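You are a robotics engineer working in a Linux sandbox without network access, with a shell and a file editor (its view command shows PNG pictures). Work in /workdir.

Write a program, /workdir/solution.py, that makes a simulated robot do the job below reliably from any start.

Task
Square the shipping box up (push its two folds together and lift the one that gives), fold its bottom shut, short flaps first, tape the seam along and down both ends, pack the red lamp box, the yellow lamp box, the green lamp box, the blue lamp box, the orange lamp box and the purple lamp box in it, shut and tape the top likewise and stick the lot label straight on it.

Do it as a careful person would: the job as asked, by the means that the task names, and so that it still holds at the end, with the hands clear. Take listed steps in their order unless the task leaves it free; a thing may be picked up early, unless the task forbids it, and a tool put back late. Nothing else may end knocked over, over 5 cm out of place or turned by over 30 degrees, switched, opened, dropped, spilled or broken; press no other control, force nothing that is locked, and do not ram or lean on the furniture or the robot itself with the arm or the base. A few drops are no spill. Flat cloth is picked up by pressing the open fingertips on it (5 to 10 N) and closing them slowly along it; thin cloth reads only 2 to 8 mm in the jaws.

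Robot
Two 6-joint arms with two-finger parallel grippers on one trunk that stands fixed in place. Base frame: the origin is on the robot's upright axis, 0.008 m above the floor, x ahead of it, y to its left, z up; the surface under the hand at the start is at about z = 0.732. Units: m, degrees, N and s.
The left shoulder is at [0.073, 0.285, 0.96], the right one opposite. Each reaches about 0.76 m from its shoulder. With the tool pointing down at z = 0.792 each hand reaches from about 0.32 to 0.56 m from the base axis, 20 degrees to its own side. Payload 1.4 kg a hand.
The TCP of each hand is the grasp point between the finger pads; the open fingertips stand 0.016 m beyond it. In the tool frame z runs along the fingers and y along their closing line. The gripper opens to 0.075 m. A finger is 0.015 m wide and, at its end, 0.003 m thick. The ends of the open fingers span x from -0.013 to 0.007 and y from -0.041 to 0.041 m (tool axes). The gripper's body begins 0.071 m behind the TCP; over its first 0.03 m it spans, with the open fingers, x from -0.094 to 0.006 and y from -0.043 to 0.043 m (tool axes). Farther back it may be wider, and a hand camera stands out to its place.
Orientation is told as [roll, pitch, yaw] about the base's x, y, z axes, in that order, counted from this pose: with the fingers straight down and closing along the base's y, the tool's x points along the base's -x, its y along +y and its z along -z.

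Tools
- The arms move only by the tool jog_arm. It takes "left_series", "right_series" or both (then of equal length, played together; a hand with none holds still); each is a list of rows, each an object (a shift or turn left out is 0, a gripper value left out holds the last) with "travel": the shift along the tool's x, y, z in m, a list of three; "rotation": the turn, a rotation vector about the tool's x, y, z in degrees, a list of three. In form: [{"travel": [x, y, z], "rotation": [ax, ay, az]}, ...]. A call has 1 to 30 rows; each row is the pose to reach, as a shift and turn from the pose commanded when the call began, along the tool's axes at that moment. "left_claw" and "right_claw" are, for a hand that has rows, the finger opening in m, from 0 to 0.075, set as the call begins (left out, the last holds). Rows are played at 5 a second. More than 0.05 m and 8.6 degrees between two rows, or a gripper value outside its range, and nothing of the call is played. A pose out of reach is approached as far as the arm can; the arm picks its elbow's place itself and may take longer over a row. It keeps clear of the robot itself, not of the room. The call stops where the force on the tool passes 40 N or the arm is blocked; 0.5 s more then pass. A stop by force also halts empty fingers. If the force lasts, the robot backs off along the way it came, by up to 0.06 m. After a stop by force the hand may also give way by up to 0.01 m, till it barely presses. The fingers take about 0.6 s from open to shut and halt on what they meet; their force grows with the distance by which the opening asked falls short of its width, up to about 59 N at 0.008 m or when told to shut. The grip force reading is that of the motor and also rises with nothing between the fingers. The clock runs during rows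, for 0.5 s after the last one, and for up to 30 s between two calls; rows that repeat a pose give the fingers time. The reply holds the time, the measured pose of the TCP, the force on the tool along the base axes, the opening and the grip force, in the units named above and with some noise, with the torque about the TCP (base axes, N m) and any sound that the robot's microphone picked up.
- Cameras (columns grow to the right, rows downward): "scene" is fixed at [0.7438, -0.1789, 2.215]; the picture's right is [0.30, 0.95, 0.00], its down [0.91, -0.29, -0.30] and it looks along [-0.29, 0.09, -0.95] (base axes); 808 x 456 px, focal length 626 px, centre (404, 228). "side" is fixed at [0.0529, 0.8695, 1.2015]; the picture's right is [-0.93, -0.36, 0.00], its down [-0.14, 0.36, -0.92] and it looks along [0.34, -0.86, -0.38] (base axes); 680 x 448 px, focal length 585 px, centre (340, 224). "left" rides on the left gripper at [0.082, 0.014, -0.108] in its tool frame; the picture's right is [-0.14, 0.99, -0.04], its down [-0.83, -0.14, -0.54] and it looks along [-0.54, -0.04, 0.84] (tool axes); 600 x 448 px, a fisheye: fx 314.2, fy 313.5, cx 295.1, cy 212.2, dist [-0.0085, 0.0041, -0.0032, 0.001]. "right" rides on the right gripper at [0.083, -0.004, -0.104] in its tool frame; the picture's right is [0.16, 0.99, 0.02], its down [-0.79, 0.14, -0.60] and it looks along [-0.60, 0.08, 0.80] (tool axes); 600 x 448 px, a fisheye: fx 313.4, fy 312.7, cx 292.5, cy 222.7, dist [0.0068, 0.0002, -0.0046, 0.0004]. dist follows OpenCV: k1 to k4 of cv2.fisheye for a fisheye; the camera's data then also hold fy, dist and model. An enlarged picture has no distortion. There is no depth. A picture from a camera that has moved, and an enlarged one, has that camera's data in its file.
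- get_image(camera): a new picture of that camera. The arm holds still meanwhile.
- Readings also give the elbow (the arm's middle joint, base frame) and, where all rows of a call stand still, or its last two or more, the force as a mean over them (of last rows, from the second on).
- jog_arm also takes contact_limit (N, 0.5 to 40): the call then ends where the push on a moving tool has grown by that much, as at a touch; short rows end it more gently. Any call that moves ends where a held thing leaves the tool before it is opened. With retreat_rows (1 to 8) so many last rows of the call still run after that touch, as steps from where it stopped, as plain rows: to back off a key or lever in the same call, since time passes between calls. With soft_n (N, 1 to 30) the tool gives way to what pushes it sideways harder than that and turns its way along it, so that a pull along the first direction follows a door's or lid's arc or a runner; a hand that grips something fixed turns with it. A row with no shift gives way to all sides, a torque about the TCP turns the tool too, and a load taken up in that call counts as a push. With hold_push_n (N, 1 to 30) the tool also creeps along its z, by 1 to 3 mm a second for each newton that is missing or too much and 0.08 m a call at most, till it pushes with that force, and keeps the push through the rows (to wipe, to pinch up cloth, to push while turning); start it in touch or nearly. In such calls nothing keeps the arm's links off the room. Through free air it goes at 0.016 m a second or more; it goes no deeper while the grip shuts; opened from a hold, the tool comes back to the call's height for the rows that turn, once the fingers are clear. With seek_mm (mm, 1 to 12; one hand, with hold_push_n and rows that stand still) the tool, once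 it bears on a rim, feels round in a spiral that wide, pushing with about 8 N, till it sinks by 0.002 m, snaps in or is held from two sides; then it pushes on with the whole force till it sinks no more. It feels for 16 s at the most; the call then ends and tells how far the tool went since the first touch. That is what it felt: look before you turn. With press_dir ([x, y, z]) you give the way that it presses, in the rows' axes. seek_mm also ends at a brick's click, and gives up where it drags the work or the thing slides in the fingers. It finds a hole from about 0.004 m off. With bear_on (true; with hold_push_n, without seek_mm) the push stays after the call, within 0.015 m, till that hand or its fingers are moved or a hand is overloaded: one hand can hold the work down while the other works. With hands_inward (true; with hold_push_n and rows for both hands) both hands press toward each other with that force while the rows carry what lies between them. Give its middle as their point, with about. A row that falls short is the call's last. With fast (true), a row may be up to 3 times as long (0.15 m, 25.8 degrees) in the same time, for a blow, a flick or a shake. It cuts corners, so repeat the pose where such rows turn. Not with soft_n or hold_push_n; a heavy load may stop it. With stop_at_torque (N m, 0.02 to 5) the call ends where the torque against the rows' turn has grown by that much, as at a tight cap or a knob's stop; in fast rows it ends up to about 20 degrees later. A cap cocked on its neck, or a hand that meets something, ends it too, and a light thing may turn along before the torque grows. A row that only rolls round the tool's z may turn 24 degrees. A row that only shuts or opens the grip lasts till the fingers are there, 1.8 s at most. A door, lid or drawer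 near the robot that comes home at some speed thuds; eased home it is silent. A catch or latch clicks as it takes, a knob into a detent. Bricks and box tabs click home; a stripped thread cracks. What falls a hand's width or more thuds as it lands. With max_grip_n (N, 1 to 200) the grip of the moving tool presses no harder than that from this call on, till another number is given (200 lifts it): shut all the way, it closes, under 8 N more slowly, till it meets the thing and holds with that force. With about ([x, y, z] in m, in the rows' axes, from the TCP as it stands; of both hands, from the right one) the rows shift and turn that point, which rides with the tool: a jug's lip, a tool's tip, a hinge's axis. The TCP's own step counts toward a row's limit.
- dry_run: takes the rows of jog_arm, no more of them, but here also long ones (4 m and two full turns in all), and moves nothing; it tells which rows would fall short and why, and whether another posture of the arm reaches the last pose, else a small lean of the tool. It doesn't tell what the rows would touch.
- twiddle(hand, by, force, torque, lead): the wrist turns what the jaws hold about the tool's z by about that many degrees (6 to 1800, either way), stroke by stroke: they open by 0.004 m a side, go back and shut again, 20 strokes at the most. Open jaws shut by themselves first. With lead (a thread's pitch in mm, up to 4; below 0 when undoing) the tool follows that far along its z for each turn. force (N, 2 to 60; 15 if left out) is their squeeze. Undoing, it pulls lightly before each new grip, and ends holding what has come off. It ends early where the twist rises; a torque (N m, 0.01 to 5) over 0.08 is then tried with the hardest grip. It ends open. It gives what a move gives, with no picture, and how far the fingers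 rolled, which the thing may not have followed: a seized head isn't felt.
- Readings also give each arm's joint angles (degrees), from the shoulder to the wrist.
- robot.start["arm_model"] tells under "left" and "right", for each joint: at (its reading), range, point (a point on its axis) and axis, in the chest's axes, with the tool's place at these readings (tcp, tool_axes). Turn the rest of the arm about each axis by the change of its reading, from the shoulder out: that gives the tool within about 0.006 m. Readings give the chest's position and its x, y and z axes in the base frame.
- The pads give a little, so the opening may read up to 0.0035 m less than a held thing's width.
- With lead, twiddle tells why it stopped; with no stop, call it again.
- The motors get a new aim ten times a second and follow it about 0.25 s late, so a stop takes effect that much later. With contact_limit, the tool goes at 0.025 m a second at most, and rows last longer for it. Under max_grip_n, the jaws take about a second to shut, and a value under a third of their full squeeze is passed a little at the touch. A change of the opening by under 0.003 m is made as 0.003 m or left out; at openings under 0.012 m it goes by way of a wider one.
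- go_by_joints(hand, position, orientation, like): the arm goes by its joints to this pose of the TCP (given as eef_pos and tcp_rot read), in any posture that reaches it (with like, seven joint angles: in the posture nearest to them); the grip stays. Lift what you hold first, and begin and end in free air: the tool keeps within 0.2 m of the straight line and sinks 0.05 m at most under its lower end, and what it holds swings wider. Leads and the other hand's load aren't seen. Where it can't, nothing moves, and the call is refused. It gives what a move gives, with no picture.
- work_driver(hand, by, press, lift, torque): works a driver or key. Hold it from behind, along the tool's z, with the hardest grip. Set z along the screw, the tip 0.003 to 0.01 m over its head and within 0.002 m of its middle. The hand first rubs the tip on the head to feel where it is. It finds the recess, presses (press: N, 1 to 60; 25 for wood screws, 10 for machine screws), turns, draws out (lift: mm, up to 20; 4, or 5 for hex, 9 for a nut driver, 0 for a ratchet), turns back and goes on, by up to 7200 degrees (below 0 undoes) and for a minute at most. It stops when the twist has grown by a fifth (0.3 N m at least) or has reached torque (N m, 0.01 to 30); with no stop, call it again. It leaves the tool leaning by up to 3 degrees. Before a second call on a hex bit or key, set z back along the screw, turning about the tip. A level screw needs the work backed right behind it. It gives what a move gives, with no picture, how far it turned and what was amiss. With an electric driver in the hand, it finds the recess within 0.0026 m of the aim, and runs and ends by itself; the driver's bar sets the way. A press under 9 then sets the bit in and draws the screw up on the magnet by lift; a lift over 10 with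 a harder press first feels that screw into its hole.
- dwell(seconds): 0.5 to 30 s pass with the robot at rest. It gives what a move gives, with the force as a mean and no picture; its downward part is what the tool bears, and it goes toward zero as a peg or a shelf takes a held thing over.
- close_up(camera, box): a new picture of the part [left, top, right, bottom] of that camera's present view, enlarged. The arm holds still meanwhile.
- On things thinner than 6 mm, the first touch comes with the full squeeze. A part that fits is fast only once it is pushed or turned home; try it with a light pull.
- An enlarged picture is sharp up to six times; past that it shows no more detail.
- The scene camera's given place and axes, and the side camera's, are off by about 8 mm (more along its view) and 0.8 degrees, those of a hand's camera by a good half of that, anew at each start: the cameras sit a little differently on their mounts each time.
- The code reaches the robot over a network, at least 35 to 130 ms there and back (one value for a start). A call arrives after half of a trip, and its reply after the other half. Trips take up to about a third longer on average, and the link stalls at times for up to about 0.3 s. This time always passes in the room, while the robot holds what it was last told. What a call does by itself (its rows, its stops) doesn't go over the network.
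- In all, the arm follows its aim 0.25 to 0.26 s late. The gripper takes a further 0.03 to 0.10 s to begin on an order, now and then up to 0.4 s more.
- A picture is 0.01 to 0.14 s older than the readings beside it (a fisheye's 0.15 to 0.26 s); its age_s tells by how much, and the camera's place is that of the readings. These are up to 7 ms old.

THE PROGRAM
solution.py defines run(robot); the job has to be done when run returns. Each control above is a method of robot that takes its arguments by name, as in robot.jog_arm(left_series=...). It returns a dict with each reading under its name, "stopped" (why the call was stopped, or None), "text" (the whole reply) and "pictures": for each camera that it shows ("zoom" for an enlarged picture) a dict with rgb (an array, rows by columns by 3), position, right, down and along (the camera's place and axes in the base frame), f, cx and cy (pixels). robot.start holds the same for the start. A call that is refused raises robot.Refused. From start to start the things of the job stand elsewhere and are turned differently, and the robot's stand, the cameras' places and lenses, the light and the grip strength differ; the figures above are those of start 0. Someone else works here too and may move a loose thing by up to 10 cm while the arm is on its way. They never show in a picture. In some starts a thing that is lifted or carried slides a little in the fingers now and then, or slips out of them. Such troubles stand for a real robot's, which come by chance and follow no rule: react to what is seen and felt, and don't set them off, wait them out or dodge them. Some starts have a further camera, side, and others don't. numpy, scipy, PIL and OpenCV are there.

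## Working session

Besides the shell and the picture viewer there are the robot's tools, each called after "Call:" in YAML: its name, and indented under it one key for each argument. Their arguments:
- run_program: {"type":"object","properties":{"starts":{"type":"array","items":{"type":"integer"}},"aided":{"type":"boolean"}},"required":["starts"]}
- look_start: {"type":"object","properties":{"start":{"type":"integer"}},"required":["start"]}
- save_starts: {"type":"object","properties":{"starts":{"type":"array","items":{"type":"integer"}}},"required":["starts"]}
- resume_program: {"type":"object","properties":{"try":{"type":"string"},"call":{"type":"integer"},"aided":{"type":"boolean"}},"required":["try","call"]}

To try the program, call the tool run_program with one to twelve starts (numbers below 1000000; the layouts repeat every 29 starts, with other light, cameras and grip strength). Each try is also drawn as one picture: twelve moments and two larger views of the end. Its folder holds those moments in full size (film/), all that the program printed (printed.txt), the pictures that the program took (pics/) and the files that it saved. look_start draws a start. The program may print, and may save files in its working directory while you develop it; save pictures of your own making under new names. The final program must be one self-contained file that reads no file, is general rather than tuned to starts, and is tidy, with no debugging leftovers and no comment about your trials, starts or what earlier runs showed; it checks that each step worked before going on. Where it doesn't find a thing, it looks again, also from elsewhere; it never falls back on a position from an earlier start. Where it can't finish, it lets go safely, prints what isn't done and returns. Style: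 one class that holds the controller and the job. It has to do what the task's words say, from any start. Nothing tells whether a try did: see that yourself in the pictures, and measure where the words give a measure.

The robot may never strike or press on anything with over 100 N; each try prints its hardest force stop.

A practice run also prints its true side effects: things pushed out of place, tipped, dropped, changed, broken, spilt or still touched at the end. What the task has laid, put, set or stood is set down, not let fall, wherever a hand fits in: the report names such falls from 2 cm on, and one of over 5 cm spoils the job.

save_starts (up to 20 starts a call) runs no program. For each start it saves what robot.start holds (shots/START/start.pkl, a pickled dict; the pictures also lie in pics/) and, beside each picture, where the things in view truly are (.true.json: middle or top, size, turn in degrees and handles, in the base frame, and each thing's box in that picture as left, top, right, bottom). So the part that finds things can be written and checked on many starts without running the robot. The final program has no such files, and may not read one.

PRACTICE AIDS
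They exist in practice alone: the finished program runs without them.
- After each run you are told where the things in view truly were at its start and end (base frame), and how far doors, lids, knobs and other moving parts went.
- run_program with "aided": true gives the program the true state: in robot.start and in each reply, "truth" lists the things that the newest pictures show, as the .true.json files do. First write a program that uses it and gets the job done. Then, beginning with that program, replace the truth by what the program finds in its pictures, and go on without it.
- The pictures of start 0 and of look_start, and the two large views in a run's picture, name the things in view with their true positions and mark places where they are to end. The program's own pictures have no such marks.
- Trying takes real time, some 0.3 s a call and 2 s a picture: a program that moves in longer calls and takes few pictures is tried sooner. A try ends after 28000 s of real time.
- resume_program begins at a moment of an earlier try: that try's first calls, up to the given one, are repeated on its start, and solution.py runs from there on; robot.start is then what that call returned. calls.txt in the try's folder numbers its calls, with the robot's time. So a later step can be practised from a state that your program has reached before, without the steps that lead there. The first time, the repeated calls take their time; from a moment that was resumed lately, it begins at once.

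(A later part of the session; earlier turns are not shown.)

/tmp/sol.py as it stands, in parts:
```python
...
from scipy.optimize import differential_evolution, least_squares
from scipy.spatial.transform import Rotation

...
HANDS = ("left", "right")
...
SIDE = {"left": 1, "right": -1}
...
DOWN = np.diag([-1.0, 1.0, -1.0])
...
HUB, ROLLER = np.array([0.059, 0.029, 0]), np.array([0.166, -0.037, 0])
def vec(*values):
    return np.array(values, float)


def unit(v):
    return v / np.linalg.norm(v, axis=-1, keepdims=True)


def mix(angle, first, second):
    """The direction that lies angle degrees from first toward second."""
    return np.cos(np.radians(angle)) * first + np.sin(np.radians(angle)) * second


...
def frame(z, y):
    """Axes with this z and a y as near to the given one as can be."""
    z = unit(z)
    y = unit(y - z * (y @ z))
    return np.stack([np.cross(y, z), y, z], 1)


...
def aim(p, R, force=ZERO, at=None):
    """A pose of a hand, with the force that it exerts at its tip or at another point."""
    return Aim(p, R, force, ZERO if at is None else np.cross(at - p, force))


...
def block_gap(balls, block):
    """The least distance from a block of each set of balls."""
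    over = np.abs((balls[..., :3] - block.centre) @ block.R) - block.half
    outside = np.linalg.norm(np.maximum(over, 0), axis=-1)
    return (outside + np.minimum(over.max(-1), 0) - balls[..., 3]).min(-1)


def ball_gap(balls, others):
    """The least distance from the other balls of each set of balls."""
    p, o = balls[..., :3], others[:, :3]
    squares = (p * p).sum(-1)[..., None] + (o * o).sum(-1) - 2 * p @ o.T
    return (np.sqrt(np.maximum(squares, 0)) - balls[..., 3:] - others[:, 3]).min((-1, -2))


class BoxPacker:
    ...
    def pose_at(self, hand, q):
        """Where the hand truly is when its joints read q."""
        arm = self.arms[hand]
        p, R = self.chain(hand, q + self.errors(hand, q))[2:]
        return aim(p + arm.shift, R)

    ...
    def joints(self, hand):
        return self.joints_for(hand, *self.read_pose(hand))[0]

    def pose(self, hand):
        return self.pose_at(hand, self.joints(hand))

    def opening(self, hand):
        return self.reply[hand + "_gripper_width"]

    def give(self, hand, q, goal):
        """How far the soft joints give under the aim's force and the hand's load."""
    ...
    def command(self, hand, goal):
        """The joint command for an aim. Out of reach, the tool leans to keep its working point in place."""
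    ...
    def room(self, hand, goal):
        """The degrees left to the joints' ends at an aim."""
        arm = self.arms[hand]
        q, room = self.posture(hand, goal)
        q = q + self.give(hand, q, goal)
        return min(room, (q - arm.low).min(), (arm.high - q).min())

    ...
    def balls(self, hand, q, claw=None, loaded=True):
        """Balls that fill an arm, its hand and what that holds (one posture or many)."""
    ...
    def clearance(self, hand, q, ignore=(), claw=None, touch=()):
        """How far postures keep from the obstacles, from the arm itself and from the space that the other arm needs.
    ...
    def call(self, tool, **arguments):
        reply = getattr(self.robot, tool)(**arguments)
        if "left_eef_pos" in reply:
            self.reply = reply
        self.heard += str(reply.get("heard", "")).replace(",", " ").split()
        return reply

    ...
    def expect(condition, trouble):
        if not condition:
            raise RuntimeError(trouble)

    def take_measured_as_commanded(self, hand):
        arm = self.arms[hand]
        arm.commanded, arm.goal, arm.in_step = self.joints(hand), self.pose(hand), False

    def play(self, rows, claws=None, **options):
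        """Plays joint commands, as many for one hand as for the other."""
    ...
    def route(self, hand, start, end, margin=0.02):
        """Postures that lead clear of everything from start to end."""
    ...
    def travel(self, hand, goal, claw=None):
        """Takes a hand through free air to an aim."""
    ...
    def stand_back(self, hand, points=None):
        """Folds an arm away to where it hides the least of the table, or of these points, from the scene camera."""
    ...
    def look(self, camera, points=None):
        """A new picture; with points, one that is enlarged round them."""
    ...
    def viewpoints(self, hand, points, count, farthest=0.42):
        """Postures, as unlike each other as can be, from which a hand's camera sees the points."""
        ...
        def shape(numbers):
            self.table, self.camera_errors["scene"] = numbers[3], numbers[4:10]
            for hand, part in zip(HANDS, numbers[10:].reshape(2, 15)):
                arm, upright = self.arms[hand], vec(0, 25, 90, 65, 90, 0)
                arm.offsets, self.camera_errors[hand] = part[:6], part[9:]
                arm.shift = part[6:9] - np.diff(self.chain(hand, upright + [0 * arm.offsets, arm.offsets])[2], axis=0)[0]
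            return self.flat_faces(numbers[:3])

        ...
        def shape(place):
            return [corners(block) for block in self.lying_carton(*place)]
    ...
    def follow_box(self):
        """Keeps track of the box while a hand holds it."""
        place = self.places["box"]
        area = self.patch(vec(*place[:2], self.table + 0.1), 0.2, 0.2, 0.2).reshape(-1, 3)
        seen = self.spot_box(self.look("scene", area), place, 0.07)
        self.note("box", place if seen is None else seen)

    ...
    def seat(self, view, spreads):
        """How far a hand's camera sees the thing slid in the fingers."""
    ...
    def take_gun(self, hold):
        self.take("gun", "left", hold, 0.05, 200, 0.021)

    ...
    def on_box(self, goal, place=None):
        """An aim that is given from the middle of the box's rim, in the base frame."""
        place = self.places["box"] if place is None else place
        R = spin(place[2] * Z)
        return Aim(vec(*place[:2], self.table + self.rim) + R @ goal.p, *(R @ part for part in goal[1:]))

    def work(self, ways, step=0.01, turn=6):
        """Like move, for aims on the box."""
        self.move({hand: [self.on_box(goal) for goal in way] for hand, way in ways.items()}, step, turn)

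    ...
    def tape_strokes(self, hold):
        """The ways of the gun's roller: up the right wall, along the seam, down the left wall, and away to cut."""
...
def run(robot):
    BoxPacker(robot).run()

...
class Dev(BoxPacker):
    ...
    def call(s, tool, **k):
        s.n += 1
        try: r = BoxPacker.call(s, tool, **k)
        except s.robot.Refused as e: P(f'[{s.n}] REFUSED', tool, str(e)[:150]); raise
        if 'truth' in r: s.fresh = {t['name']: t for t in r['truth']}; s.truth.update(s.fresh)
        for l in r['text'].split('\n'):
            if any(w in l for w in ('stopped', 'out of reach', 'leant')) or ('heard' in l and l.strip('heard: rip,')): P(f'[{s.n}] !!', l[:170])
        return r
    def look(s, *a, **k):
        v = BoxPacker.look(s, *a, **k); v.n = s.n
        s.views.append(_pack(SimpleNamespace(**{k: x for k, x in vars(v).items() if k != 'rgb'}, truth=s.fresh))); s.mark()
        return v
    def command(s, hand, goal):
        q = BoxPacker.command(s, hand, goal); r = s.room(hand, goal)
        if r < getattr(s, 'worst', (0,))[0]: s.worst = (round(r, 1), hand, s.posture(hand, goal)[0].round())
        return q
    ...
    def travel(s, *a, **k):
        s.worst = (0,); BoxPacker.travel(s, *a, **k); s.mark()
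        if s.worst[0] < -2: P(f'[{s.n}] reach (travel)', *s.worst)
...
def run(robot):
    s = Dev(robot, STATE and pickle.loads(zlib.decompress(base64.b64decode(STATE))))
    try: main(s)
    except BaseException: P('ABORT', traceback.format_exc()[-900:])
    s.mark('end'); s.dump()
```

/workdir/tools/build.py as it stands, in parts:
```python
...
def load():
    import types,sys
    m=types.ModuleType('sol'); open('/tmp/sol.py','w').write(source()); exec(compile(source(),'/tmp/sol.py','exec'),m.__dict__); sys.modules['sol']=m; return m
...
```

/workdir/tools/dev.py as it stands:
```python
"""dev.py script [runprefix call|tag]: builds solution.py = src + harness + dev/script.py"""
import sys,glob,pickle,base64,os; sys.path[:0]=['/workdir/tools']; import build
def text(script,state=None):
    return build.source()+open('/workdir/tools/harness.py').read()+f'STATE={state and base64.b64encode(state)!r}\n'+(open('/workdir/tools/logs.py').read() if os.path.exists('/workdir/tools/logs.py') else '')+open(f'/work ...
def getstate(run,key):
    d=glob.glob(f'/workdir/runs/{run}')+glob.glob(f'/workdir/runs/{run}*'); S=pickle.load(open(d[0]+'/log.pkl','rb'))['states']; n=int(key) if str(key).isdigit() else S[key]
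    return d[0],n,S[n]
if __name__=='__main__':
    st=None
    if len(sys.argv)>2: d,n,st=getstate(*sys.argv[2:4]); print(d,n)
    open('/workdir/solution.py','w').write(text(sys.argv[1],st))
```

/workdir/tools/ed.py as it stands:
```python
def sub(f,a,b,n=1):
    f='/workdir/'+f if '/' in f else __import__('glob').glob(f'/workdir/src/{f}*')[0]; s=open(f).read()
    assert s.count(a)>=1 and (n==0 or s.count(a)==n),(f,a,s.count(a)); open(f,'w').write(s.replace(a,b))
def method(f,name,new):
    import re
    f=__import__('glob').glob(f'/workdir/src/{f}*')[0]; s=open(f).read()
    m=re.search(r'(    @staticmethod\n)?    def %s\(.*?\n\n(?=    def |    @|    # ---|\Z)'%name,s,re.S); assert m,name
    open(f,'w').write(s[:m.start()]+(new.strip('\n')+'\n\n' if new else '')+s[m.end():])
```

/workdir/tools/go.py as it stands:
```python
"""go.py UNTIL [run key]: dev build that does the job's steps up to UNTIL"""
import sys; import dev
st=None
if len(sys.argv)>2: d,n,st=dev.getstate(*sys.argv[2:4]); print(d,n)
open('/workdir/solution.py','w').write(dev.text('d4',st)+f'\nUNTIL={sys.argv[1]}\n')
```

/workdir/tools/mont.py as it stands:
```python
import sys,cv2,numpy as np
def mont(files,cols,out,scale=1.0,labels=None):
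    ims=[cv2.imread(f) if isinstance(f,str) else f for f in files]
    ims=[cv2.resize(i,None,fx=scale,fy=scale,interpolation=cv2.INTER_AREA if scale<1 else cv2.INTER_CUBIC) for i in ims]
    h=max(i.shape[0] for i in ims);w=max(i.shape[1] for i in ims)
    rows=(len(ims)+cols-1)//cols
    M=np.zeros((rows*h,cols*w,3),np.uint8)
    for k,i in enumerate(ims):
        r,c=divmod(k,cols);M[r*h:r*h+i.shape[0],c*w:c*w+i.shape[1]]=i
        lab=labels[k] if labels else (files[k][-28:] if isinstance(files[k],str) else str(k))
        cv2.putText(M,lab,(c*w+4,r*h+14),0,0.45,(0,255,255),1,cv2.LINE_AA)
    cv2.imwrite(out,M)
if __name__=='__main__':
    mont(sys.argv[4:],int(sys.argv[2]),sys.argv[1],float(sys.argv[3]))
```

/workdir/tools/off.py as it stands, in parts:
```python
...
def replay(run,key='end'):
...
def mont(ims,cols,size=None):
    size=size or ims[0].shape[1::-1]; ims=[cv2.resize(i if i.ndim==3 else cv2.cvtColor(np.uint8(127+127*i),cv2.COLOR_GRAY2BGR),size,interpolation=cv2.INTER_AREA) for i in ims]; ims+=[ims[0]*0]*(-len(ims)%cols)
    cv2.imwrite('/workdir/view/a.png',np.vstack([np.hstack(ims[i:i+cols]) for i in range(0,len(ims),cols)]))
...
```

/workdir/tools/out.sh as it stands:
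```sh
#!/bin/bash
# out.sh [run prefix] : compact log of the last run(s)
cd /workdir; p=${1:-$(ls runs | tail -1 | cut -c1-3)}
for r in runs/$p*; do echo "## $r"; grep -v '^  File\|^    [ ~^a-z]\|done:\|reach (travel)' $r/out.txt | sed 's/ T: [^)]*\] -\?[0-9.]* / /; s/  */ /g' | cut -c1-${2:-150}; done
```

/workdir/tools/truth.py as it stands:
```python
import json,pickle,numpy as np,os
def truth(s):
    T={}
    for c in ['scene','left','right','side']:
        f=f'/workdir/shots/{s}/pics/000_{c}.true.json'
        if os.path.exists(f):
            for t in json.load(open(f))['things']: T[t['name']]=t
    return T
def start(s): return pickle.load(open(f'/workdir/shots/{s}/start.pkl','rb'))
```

```bash
cd /workdir && cat tools/ed.py tools/dry2.py && ./py - <<'E'
import ed
ed.sub('50','''        load.slide = self.seat(self.look(hand), (0.004, 0.0005, 0.004, 0.5, 5, 1.5)) * (1, 0, 1, 0, 1, 0)''','''        sinks = 0.0003 if load.name == "gun" else 0.008
        load.slide = self.seat(self.look(hand), (0.003, 0.0005, sinks, 0.5, 5, 1.5)) * (1, 0, 1, 0, 1, 0)''')
ed.sub('20','''            reply = self.call("jog_arm", **arguments, **options)
            stopped = reply["stopped"] or ("out of reach" if "out of reach" in reply["text"] else None)
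            if stopped:
                self.call("dwell", seconds=0.8)
                for hand in HANDS:
                    self.take_measured_as_commanded(hand)
                if "held thing" not in stopped:
                    raise RuntimeError("a move was cut short: " + stopped)
                done += int(stopped.split()[3]) - 1 if stopped.split()[3].isdigit() else 29
                return self.play({hand: q[min(done, len(q) - 1):] for hand, q in rows.items()}, claws, **options)
            done += 30
''','''            resting = {hand: self.joints(hand) for hand in HANDS if hand not in rows}
            reply = self.call("jog_arm", **arguments, **options)
            stopped = reply["stopped"] or ("out of reach" if "out of reach" in reply["text"] else None)
            if stopped:
                self.recover(resting if reply["stopped"] else {}, rows)
            self.check_loads()
            if stopped:
                self.expect("held thing" in stopped, "a move was cut short: " + stopped)
                done += int(stopped.split()[3]) - 1 if stopped.split()[3].isdigit() else 29
                return self.play({hand: q[min(done, len(q) - 1):] for hand, q in rows.items()}, claws, **options)
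            done += 30

    def recover(self, resting, moving):
        """A stop makes both arms stay where they are. A hand that was resting on something then presses on it again."""
        for hand, q in resting.items():
            arm = self.arms[hand]
            pressing, arm.commanded, arm.in_step = arm.commanded, q, False
            self.play({hand: [pressing]})
        self.call("dwell", seconds=0.8)
        for hand in moving:
            self.take_measured_as_commanded(hand)

    def check_loads(self):
        for hand, arm in self.arms.items():
            if arm.load and self.opening(hand) < 0.014:
                self.places[arm.load.name][:2], arm.load = self.pose(hand).p[:2], None
                raise InterruptedError(f"a thing has slipped out of the {hand} hand")
''')
E
```

```text
def sub(f,a,b,n=1):
    f='/workdir/'+f if '/' in f else __import__('glob').glob(f'/workdir/src/{f}*')[0]; s=open(f).read()
    assert s.count(a)>=1 and (n==0 or s.count(a)==n),(f,a,s.count(a)); open(f,'w').write(s.replace(a,b))
def method(f,name,new):
    import re
    f=__import__('glob').glob(f'/workdir/src/{f}*')[0]; s=open(f).read()
    m=re.search(r'(    @staticmethod\n)?    def %s\(.*?\n\n(?=    def |    @|    # ---|\Z)'%name,s,re.S); assert m,name
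    open(f,'w').write(s[:m.start()]+(new.strip('\n')+'\n\n' if new else '')+s[m.end():])
"""dry2.py start: runs solution.py against a kinematic stand-in that always shows the start pictures"""
import sys,os,runpy,numpy as np; sys.path[:0]=['/workdir/tools','/workdir/exp']
from lib0 import rv,rpy,torpy,Arm,V,tov; import truth as T
class Fake:
    class Refused(Exception): pass
    def __init__(s,S):
        s.S=S; s.A={h:Arm(S['arm_model'][h]) for h in('left','right')}; s.t=0
        s.pose={h:(V(*S[h+'_eef_pos']),rpy(*S[h+'_tcp_rot'])) for h in s.A}; s.w={h:.075 for h in s.A}; s.start=s.rep()
    def rep(s):
        r=dict(s.S); r['stopped']=None; r['text']=''; r['clock']=round(s.t)
        for h in s.A: r[h+'_eef_pos']=s.pose[h][0]; r[h+'_tcp_rot']=torpy(s.pose[h][1]); r[h+'_gripper_width']=s.w[h]
        r['pictures']=dict(s.S['pictures'],zoom=s.S['pictures']['scene']); return r
    def jog_arm(s,**k):
        for h in s.A:
            s.w[h]=k.get(h+'_claw',s.w[h]); p,R=s.pose[h]
            for x in k.get(h+'_series',[]):
                n=(p+R@x['travel'],R@rv(x['rotation'])); assert np.linalg.norm(n[0]-s.pose[h][0])<.05 and np.linalg.norm(tov(n[1]@s.pose[h][1].T))<8.6; s.pose[h]=n
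        s.t+=0.6+0.2*max(len(k.get(h+'_series',[])) for h in s.A); return s.rep()
    def go_by_joints(s,hand,position,orientation,like=None): s.pose[hand]=(V(*position),rpy(*orientation)); return s.rep()
    def __getattr__(s,n): return lambda **k:s.rep()
if __name__=='__main__':
    os.makedirs('/tmp/dry',exist_ok=True); os.chdir('/tmp/dry'); runpy.run_path('/workdir/solution.py')['run'](Fake(T.start(int(sys.argv[1])))); print(open('out.txt').read())
```

```bash
cd /workdir && ./py - <<'E'
import ed
ed.method('20','recover','''    def recover(self, resting, moving):
        """A stop makes both arms stay where they are. A hand that was resting on something then presses on it again."""
        self.call("dwell", seconds=0.8)
        for hand in moving:
            self.take_measured_as_commanded(hand)
        for hand, q in resting.items():
            arm = self.arms[hand]
            pressing, arm.commanded, arm.in_step = arm.commanded, q, False
            self.play({hand: [pressing]})
''')
E
cat > /tmp/prof.py <<'E'
from off import *
import cProfile,pstats
d,n,st=dev.getstate('090',187)
b=Dev(SimpleNamespace(start={}),pickle.loads(zlib.decompress(st)))
hold=b.arms['left'].load.hold
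goal=b.on_box(b.tape_strokes(hold).start[0])
end=b.command('left',goal); sag=b.give('left',end,goal)
print(b.balls('left',end).shape,b.balls('right',end).shape,sum(len(v) for v in b.obstacles.values()))
cProfile.run("way=b.route('left',b.joints('left'),end-sag)",'/tmp/p.out'); pstats.Stats('/tmp/p.out').sort_stats('cumtime').print_stats(12)
E
./py /tmp/prof.py | cut -c1-130 | head -24
```

```text
(263, 4) (107, 4) 24
Mon Jan  4 18:17:45 2027    /tmp/p.out

         1344426 function calls (1344297 primitive calls) in 8.712 seconds

   Ordered by: cumulative time
   List reduced from 333 to 12 due to restriction <12>

   ncalls  tottime  percall  cumtime  percall filename:lineno(function)
        1    0.000    0.000    8.712    8.712 {built-in method builtins.exec}
        1    0.000    0.000    8.712    8.712 <string>:1(<module>)
        1    0.003    0.003    8.708    8.708 /tmp/sol.py:469(route)
      249    0.177    0.001    8.214    0.033 /tmp/sol.py:344(clearance)
      245    0.018    0.000    7.152    0.029 /tmp/sol.py:475(free)
      249    0.070    0.000    4.513    0.018 /tmp/sol.py:335(gap)
     5976    1.208    0.000    4.272    0.001 /tmp/sol.py:131(block_gap)
    34592    3.194    0.000    3.194    0.000 {method 'reduce' of 'numpy.ufunc' objects}
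      249    2.350    0.009    2.474    0.010 /tmp/sol.py:138(ball_gap)
     6305    0.006    0.000    2.059    0.000 {method 'max' of 'numpy.ndarray' objects}
```

```bash
cd /workdir && ./py - <<'E'
import ed
ed.sub('00','''    over = np.abs((balls[..., :3] - block.centre) @ block.R) - block.half
    outside = np.linalg.norm(np.maximum(over, 0), axis=-1)
    return (outside + np.minimum(over.max(-1), 0) - balls[..., 3]).min(-1)
''','''    over = np.abs(block.R.T @ balls.reshape(-1, 4).T[:3] - (block.centre @ block.R)[:, None]) - block.half[:, None]
    distances = np.linalg.norm(np.maximum(over, 0), axis=0) + np.minimum(over.max(0), 0)
    return (distances.reshape(balls.shape[:-1]) - balls[..., 3]).min(-1)
''')
ed.sub('00','''    """The least distance from the other balls of each set of balls."""
    p, o = balls[..., :3], others[:, :3]
    squares = (p * p).sum(-1)[..., None] + (o * o).sum(-1) - 2 * p @ o.T
    return (np.sqrt(np.maximum(squares, 0)) - balls[..., 3:] - others[:, 3]).min((-1, -2))
''','''    """The least distance from the other balls of each set of balls."""
    distances = cdist(others[:, :3], balls.reshape(-1, 4)[:, :3])
    distances -= others[:, 3:]
    return (distances.min(0).reshape(balls.shape[:-1]) - balls[..., 3]).min(-1)
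''')
ed.sub('00','from scipy.spatial.transform','from scipy.spatial.distance import cdist\nfrom scipy.spatial.transform')
E
./py /tmp/prof.py | cut -c1-130 | head -18
cat > /tmp/r3.py <<'E'
from off import *
d,n,st=dev.getstate('090',187)
b=Dev(SimpleNamespace(start={}),pickle.loads(zlib.decompress(st)))
hold=b.arms['left'].load.hold
def roller(along, up, lean, across=0):
    R, point = frame(-Y, mix(lean, X, Z)), vec(along, across, up)
    return aim(point + R @ (hold.p - ROLLER), R @ hold.R)
print(b.joints('right').round())
for up in (0.03,0.07,0.11,0.15,.2):
  for lean in (14,30,50):
    o=[]
    for al in (-.25,-.17,-.1,-.05,0,.05,.1,.145):
        g=b.on_box(roller(al,up,lean)); q=b.command('left',g); q=q-b.give('left',q,g)
        o.append(f"{b.room('left',g):4.0f}/{1000*b.clearance('left',q):3.0f}")
    print(up,lean,*o)
E
./py /tmp/r3.py
```

```text
(263, 4) (107, 4) 24
Mon Jan  4 18:18:01 2027    /tmp/p.out

         1358632 function calls (1358503 primitive calls) in 3.581 seconds

   Ordered by: cumulative time
   List reduced from 342 to 12 due to restriction <12>

   ncalls  tottime  percall  cumtime  percall filename:lineno(function)
        1    0.000    0.000    3.581    3.581 {built-in method builtins.exec}
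        1    0.000    0.000    3.581    3.581 <string>:1(<module>)
        1    0.003    0.003    3.580    3.580 /tmp/sol.py:470(route)
      249    0.137    0.001    3.155    0.013 /tmp/sol.py:345(clearance)
      245    0.013    0.000    2.944    0.012 /tmp/sol.py:476(free)
      249    0.121    0.000    1.044    0.004 /tmp/sol.py:139(ball_gap)
      249    0.063    0.000    0.978    0.004 /tmp/sol.py:336(gap)
      498    0.115    0.000    0.823    0.002 /tmp/sol.py:308(balls)
[ 54.  30. 117. -45. 141.  -5.]
0.03 14   46/ 75   41/ 35   32/  2   27/  2   24/  3   21/  3   19/  8   -9/ 24
0.03 30   39/ 71   43/ 30   45/  8   37/  8   32/  8   28/  9   25/ 11   23/ 20
0.03 50   29/ 72   27/ 32   29/  8   32/  8   37/  8   38/  8   33/  9   30/ 23
0.07 14   50/ 77   41/ 57   32/ 42   27/ 42   24/ 30   21/ 43   11/ 45  -24/ 50
0.07 30   43/ 73   48/ 58   45/ 48   37/ 46   32/ 35   28/ 39   25/ 51   23/ 56
0.07 50   38/ 73   37/ 65   38/ 48   41/ 48   45/ 39   38/ 38   33/ 47   30/ 49
0.11 14   54/ 78   41/ 82   32/ 67   27/ 61   24/ 63   18/ 67  -20/ 66  -37/ 54
0.11 30   47/ 75   52/ 78   45/ 68   37/ 64   32/ 68   28/ 71   25/ 65   22/ 74
0.11 50   45/ 74   41/ 72   46/ 71   51/ 65   45/ 67   38/ 70   33/ 62   30/ 61
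0.15 14   48/ 80   41/ 83   32/ 85   27/ 83   18/ 83  -18/ 77  -35/ 67  -51/ 62
0.15 30   52/ 77   54/ 79   45/ 82   37/ 84   32/ 85   28/ 85   22/ 79  -14/ 77
0.15 50   48/ 76   45/ 74   49/ 77   54/ 79   45/ 82   38/ 84   33/ 77   30/ 73
0.2 14   36/ 83   35/ 85   21/ 85   -4/ 82  -24/ 81  -38/ 80  -54/ 71  -69/ 69
0.2 30   42/ 80   43/ 82   43/ 84   37/ 85   28/ 85   10/ 83  -20/ 80  -34/ 79
0.2 50   51/ 78   51/ 77   55/ 79   54/ 81   45/ 83   38/ 84   33/ 85   30/ 84
```

```bash
cd /workdir && ./py - <<'E'
import ed
ed.sub('65','''            start=[roller(0.145, -0.03, 14), roller(0.14, -0.048, 14), roller(0.126, -0.048, 14)],''','''            across=[roller(-0.2, 0.07, 35), roller(0.15, 0.07, 32), roller(0.15, 0, 22)],
            start=[roller(0.145, -0.03, 14), roller(0.14, -0.048, 14), roller(0.126, -0.048, 14)],''')
ed.sub('65','''        self.take_gun(hold)
        self.work({"right": self.tape_strokes(hold).hold})
        self.follow_box()
        self.travel("left", self.on_box(self.tape_strokes(hold).start[0]))
''','''        strokes = self.tape_strokes(hold)
        self.work({"right": strokes.hold})
        self.follow_box()
        self.take_gun(hold)
        self.travel("left", self.on_box(strokes.across[0]))
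        self.work({"left": strokes.across}, 0.03)
''')
E
./py tools/go.py 7 090 s5
```

```text
/workdir/runs/090_start6 158
```

Call:
resume_program:
  try: "090_start6"
  call: 158
  aided: true

```text
start 6: the program ran to its end; ended at 503 s after 95 calls; force stops 0; side effects: none; picture: runs/093_start6/film.png
truly, at the start (base frame, m): red lamp box middle [0.498, -0.524, 0.777], turned 70.0 degrees; shipping box inside top [0.45, -0.009, 0.813], turned -81.0 degrees; yellow lamp box middle [0.495, -0.355, 0.777], turned -109.0 degrees; green lamp box middle [0.524, -0.287, 0.777], turned -173.0 degrees; blue lamp box middle [0.408, -0.385, 0.777], turned 87.0 degrees; orange lamp box middle [0.627, -0.336, 0.777], turned 89.0 degrees; purple lamp box middle [0.648, -0.413, 0.777], turned -55.0 degrees; lot label middle [0.488, 0.412, 0.809], turned -63.0 degrees; shipping box left bottom flap middle [0.404, 0.019, 0.743], turned to 0.0 degrees (shut 90.0, open 0.0); shipping box front bottom flap middle [0.406, -0.016, 0.736], turned to 0.0 degrees (shut 90.0, open 0.0); shipping box right bottom flap middle [0.44, -0.198, 0.739], turned to -0.0 degrees (shut 90.0, open 0.0); shipping box back bottom flap middle [0.43, -0.164, 0.745], turned to 0.0 degrees (shut 90.0, open 0.0); shipping box left wall middle [0.493, 0.034, 0.743], turned to 2.0 degrees (shut 90.0, open 0.0); shipping box back wall middle [0.523, -0.149, 0.745], turned to 178.0 degrees (shut 90.0, open 0.0); shipping box left top flap middle [0.581, 0.049, 0.743], turned to 0.0 degrees (shut 90.0, open 0.0); shipping box front top flap middle [0.591, 0.015, 0.736], turned to 0.0 degrees (shut 90.0, open 0.0)
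truly, at the end (base frame, m): shipping box middle [0.509, 0.061, 0.792], turned -71.0 degrees; red lamp box middle [0.498, -0.524, 0.777], turned 70.0 degrees; shipping box inside top [0.437, 0.035, 0.742], turned -71.0 degrees; yellow lamp box middle [0.495, -0.355, 0.777], turned -109.0 degrees; green lamp box middle [0.524, -0.287, 0.777], turned -173.0 degrees; blue lamp box middle [0.408, -0.385, 0.777], turned 87.0 degrees; orange lamp box middle [0.627, -0.336, 0.777], turned 89.0 degrees; purple lamp box middle [0.648, -0.413, 0.777], turned -55.0 degrees; lot label middle [0.488, 0.412, 0.809], turned -63.0 degrees; shipping box back top flap middle [0.367, 0.004, 0.886], turned to 0.7 degrees (shut 90.0, open 0.0); shipping box right top flap middle [0.475, -0.073, 0.882], turned to -0.0 degrees (shut 90.0, open 0.0); shipping box left top flap middle [0.401, 0.137, 0.882], turned to 1.2 degrees (shut 90.0, open 0.0); shipping box back wall middle [0.366, 0.004, 0.792], turned to 92.6 degrees (shut 90.0, open 0.0); shipping box right wall middle [0.474, -0.073, 0.792], turned to 87.4 degrees (shut 90.0, open 0.0); shipping box left wall middle [0.401, 0.138, 0.792], turned to 87.4 degrees (shut 90.0, open 0.0); label feeder middle [0.522, 0.429, 0.772], turned -63.0 degrees
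truly, parts that move: shipping box left bottom flap turns from 90 (shut) to 0 (open) degrees: 0 at the start, 0 to 115.2 on the way, 89.9 at the end; shipping box front bottom flap turns from 90 (shut) to 0 (open) degrees: 0 at the start, -4.5 to 90.3 on the way, 90.3 at the end; shipping box right bottom flap turns from 90 (shut) to 0 (open) degrees: -0 at the start, -0 to 108.7 on the way, 89.9 at the end; shipping box back bottom flap turns from 90 (shut) to 0 (open) degrees: 0 at the start, -0.4 to 90.3 on the way, 90.3 at the end; shipping box left wall turns from 90 (shut) to 0 (open) degrees: 2 at the start, 2 to 87.4 on the way, 87.4 at the end; shipping box back wall turns from 90 (shut) to 0 (open) degrees: 178 at the start, 92.3 to 178 on the way, 92.6 at the end; shipping box left top flap turns from 90 (shut) to 0 (open) degrees: 0 at the start, 0 to 1.2 on the way, 1.2 at the end; shipping box front top flap turns from 90 (shut) to 0 (open) degrees: 0 at the start, 0 to 1.6 on the way, 1.4 at the end
```

```bash
cd /workdir && bash tools/out.sh
```

```text
## runs/093_start6
 box [ 0.4479 0.0352 -72.6883 87.3727] 1.0
 seat gun [ 0.0086 -0.0001 -0.0035 -1.1752 2.0041 1.2171] 0.86
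 seat gun [ 0.0001 -0. 0.0001 -0.0694 0.0702 0.0906] 0.83
 seat gun [-0.0002 0.0001 -0.0003 0.0941 -0.1955 -0.1293] 0.83
 seat gun [-0.0003 0.0002 -0.0002 -0.0996 -0.2252 0.0041] 0.8
 box [ 0.4489 0.0355 -72.6408 87.2249] 1.02
 seat gun [-0.0025 -0.0042 -0.0071 0.3972 -2.9323 4.6594] 0.81
 seat gun [-0.0001 -0.0007 -0.0005 -0.6919 0.2848 0.6764] 0.72
 seat gun [ 0.0001 -0.0003 -0.0001 -0.5255 0.401 0.4027] 0.69
 seat gun [ 0.0005 0.0001 0.0001 -0.1866 -2.4597 -0.2462] 0.63
 press [-4. 1. 2.] [ 3. -2. -5.] 0
 press [-7. 1. -1.] [ 4. -2. -6.] 1
 press [-11. 1. -1.] [ 6. -2. -6.] 1
 rips 1 [-2. -1. 0.]
 rips 1 [ 2. -3. -1.]
 rips 6 [-3. -4. -4.]
 box [ 0.4439 0.0433 -73.3699 87.7375] 0.71
 rips 0 [1. 3. 6.]
 [210] over 90 in [0.446, 0.043, 0.915] th [87.4, 92.6] bb=90 fb=90 rb=90 rt=0
 press [ 6. -2. 9.] [ 5. -3. -1.] 11
 press [ 7. -2. 10.] [ 4. -3. -1.] 11
 press [ 9. -2. 12.] [ 1. -3. -0.] 11
 rips 1 [ 3. 8. 16.]
 [217] far wall 90 in [0.445, 0.042, 0.915] th [87.4, 92.6] bb=90 fb=90 rb=90 rt=0
[221] !! heard: snap
[222] !! stopped in row 6 (right hand): the held thing left the tool; the commanded pose is now the measured one
 seat gun [ 0.0002 -0.0001 0.0001 -0.1364 -6.3973 0.6556] 0.63
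 [238] taped 90 in [0.445, 0.042, 0.915] th [92.6, 87.4] bb=90 bt=0 lt=1
== [238] t=473.5 s6
 box [ 0.4456 0.0389 -73.2965 87.2025] 0.87
 apart 0.22529852848352622
 [245] lifted 169 in None th [87.4, 87.4] fb=90 ft=1 lb=90 lt=1 rb=90 rt=0
 [247] back 136 in [0.429, 0.039, 0.809] th [87.4, 87.4] ft=1 lb=90 lt=1 rb=90 rt=0
 [249] set 90 in [0.437, 0.035, 0.742] th [87.4, 87.4] ft=1 lb=90 lt=1 rb=90 rt=0
 box [ 0.4388 0.0309 -70.5677 93.5386] 0.88
== [253] t=502.6 s7
== [253] t=502.6 end
```

```bash
cd /workdir && ls runs/093_start6/pics | grep png | tail -22 | tr '\n' ' '; ./py - <<'E'
from off import *
b,V=replay('093')
print([(v.n,v.camera) for v in V])
mont([v.rgb[...,::-1].copy() for v in V if v.n in (210,217,238,245,247,253)],3,(600,380))
E
```

```text
198_zoom.png 201_left.png 205_left.png 211_left.png 219_zoom.png 222_left.png 226_left.png 232_left.png 246_zoom.png 249_right.png 253_zoom.png 260_zoom.png 276_left.png 282_zoom.png 286_zoom.png 290_zoom.png 292_zoom.png 294_zoom.png 298_zoom.png [(160, 'scene'), (163, 'left'), (167, 'left'), (172, 'left'), (179, 'scene'), (182, 'left'), (186, 'left'), (191, 'left'), (204, 'scene'), (207, 'right'), (210, 'side'), (217, 'side'), (232, 'left'), (238, 'side'), (241, 'scene'), (245, 'side'), (247, 'side'), (249, 'side'), (253, 'scene')]
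```

View /workdir/view/a.png

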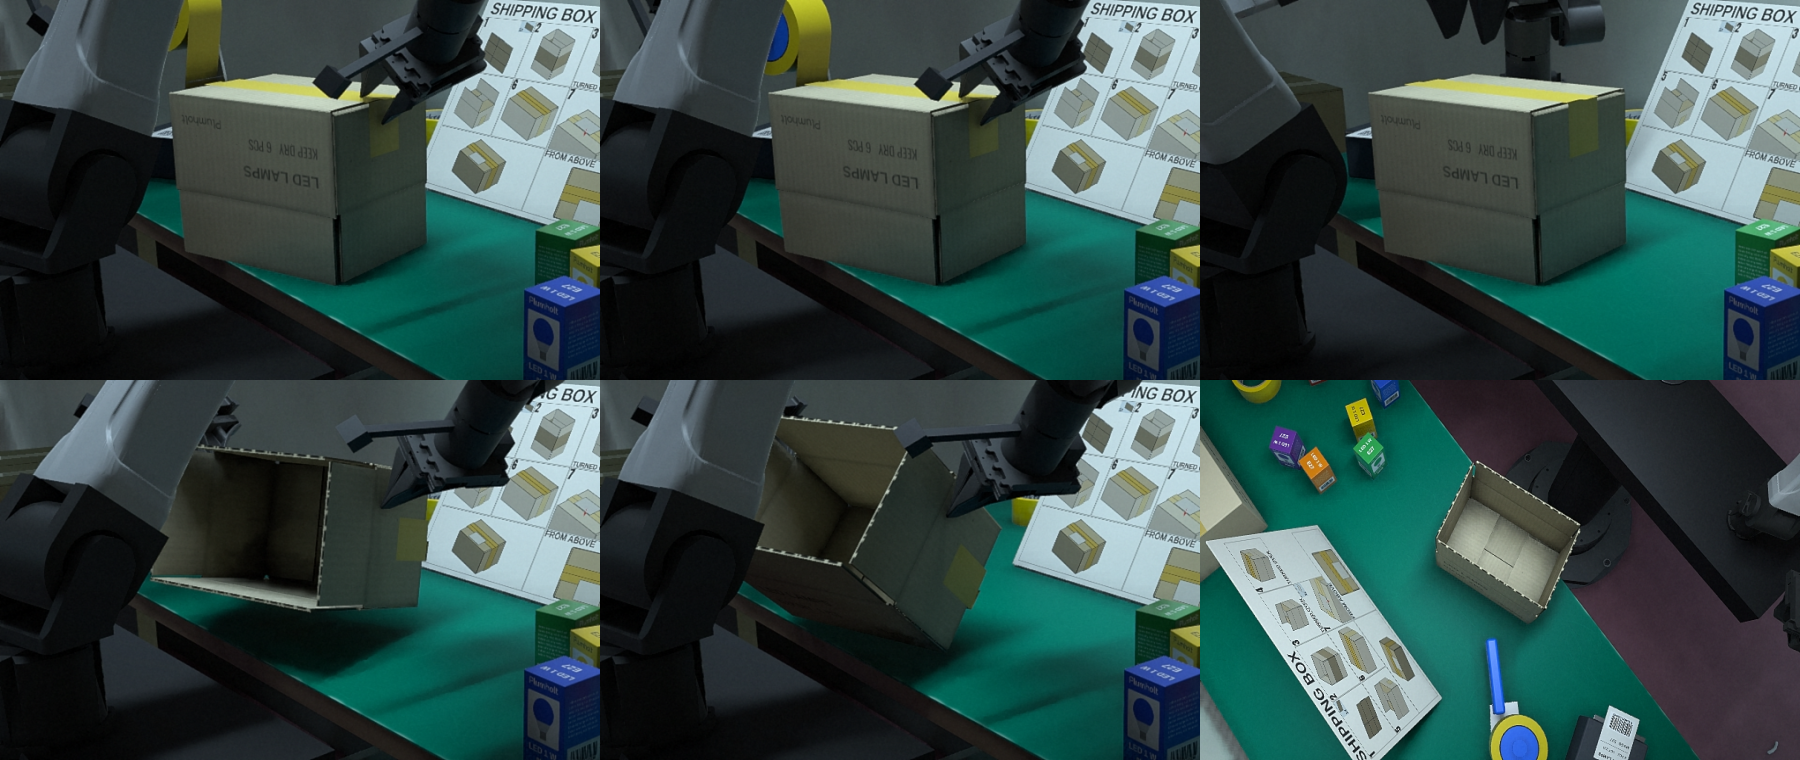

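```bash
cd /workdir
./py - <<'E'
import ed
ed.sub('38','''    def viewpoints(self, hand, points, count, farthest=0.42):
        """Postures, as unlike each other as can be, from which a hand's camera sees the points."""''','''    def viewpoints(self, hand, points, count, farthest=0.42, facing=Z):
        """Postures, as unlike each other as can be, from which a hand's camera sees points that face this way."""''')
ed.sub('38','(unit(sight)[:, 2] < -0.6)','(unit(sight) @ facing < -0.6)')
E
cat > dev/d9.py <<'E'
def main(s):
    for h in HANDS:
        pts=np.array([s.on_box(aim(vec(-SIDE[h]*.114,a,z),DOWN)).p for a in (-.05,.05) for z in (-.11,-.03)])
        for q in s.viewpoints(h,pts,1,.2,-.8*SIDE[h]*mix(s.places['box'][2],X,Y)):
            s.travel(h,s.pose_at(h,q)); s.look(h,pts)
        s.stand_back(h)
E
./py tools/dev.py d9 093 s7; ./py - <<'E'
import cv2
im=cv2.imread('/workdir/runs/093_start6/pics/298_zoom.png'); print(im.shape)
E
```

```text
/workdir/runs/093_start6 253
(456, 808, 3)
```

Call:
resume_program:
  try: "093_start6"
  call: 253
  aided: true

```text
start 6: the program ran to its end; ended at 517 s after 8 calls; force stops 0; side effects: none; picture: runs/094_start6/film.png
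truly, at the start (base frame, m): red lamp box middle [0.498, -0.524, 0.777], turned 70.0 degrees; shipping box inside top [0.45, -0.009, 0.813], turned -81.0 degrees; yellow lamp box middle [0.495, -0.355, 0.777], turned -109.0 degrees; green lamp box middle [0.524, -0.287, 0.777], turned -173.0 degrees; blue lamp box middle [0.408, -0.385, 0.777], turned 87.0 degrees; orange lamp box middle [0.627, -0.336, 0.777], turned 89.0 degrees; purple lamp box middle [0.648, -0.413, 0.777], turned -55.0 degrees; lot label middle [0.488, 0.412, 0.809], turned -63.0 degrees; shipping box left bottom flap middle [0.404, 0.019, 0.743], turned to 0.0 degrees (shut 90.0, open 0.0); shipping box front bottom flap middle [0.406, -0.016, 0.736], turned to 0.0 degrees (shut 90.0, open 0.0); shipping box right bottom flap middle [0.44, -0.198, 0.739], turned to -0.0 degrees (shut 90.0, open 0.0); shipping box back bottom flap middle [0.43, -0.164, 0.745], turned to 0.0 degrees (shut 90.0, open 0.0); shipping box left wall middle [0.493, 0.034, 0.743], turned to 2.0 degrees (shut 90.0, open 0.0); shipping box back wall middle [0.523, -0.149, 0.745], turned to 178.0 degrees (shut 90.0, open 0.0); shipping box left top flap middle [0.581, 0.049, 0.743], turned to 0.0 degrees (shut 90.0, open 0.0); shipping box front top flap middle [0.591, 0.015, 0.736], turned to 0.0 degrees (shut 90.0, open 0.0)
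truly, at the end (base frame, m): shipping box middle [0.509, 0.061, 0.792], turned -71.0 degrees; red lamp box middle [0.498, -0.524, 0.777], turned 70.0 degrees; shipping box inside top [0.436, 0.035, 0.742], turned -71.0 degrees; yellow lamp box middle [0.495, -0.355, 0.777], turned -109.0 degrees; green lamp box middle [0.524, -0.287, 0.777], turned -173.0 degrees; blue lamp box middle [0.408, -0.385, 0.777], turned 87.0 degrees; orange lamp box middle [0.627, -0.336, 0.777], turned 89.0 degrees; purple lamp box middle [0.648, -0.413, 0.777], turned -55.0 degrees; lot label middle [0.488, 0.412, 0.809], turned -63.0 degrees; shipping box back top flap middle [0.366, 0.004, 0.886], turned to 0.7 degrees (shut 90.0, open 0.0); shipping box right top flap middle [0.474, -0.073, 0.882], turned to -0.0 degrees (shut 90.0, open 0.0); shipping box left top flap middle [0.4, 0.137, 0.882], turned to 1.2 degrees (shut 90.0, open 0.0); shipping box back wall middle [0.366, 0.004, 0.792], turned to 92.6 degrees (shut 90.0, open 0.0); shipping box right wall middle [0.474, -0.073, 0.792], turned to 87.4 degrees (shut 90.0, open 0.0); shipping box left wall middle [0.4, 0.138, 0.792], turned to 87.4 degrees (shut 90.0, open 0.0); label feeder middle [0.522, 0.429, 0.772], turned -63.0 degrees
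truly, parts that move: shipping box left bottom flap turns from 90 (shut) to 0 (open) degrees: 0 at the start, 0 to 90 on the way, 89.9 at the end; shipping box front bottom flap turns from 90 (shut) to 0 (open) degrees: 0 at the start, 0 to 90.3 on the way, 90.3 at the end; shipping box right bottom flap turns from 90 (shut) to 0 (open) degrees: -0 at the start, -0 to 90 on the way, 89.9 at the end; shipping box back bottom flap turns from 90 (shut) to 0 (open) degrees: 0 at the start, 0 to 90.3 on the way, 90.2 at the end; shipping box left wall turns from 90 (shut) to 0 (open) degrees: 2 at the start, 2 to 87.4 on the way, 87.4 at the end; shipping box back wall turns from 90 (shut) to 0 (open) degrees: 178 at the start, 92.6 to 178 on the way, 92.6 at the end; shipping box left top flap turns from 90 (shut) to 0 (open) degrees: 0 at the start, 0 to 1.2 on the way, 1.2 at the end; shipping box front top flap turns from 90 (shut) to 0 (open) degrees: 0 at the start, 0 to 1.6 on the way, 1.4 at the end
```

```bash
cd /workdir && bash tools/out.sh; ./py tools/mont.py view/a.png 2 1 $(ls runs/094*/pics/*.png | tail -2)
```

```text
## runs/094_start6
== [261] t=516.5 end
```

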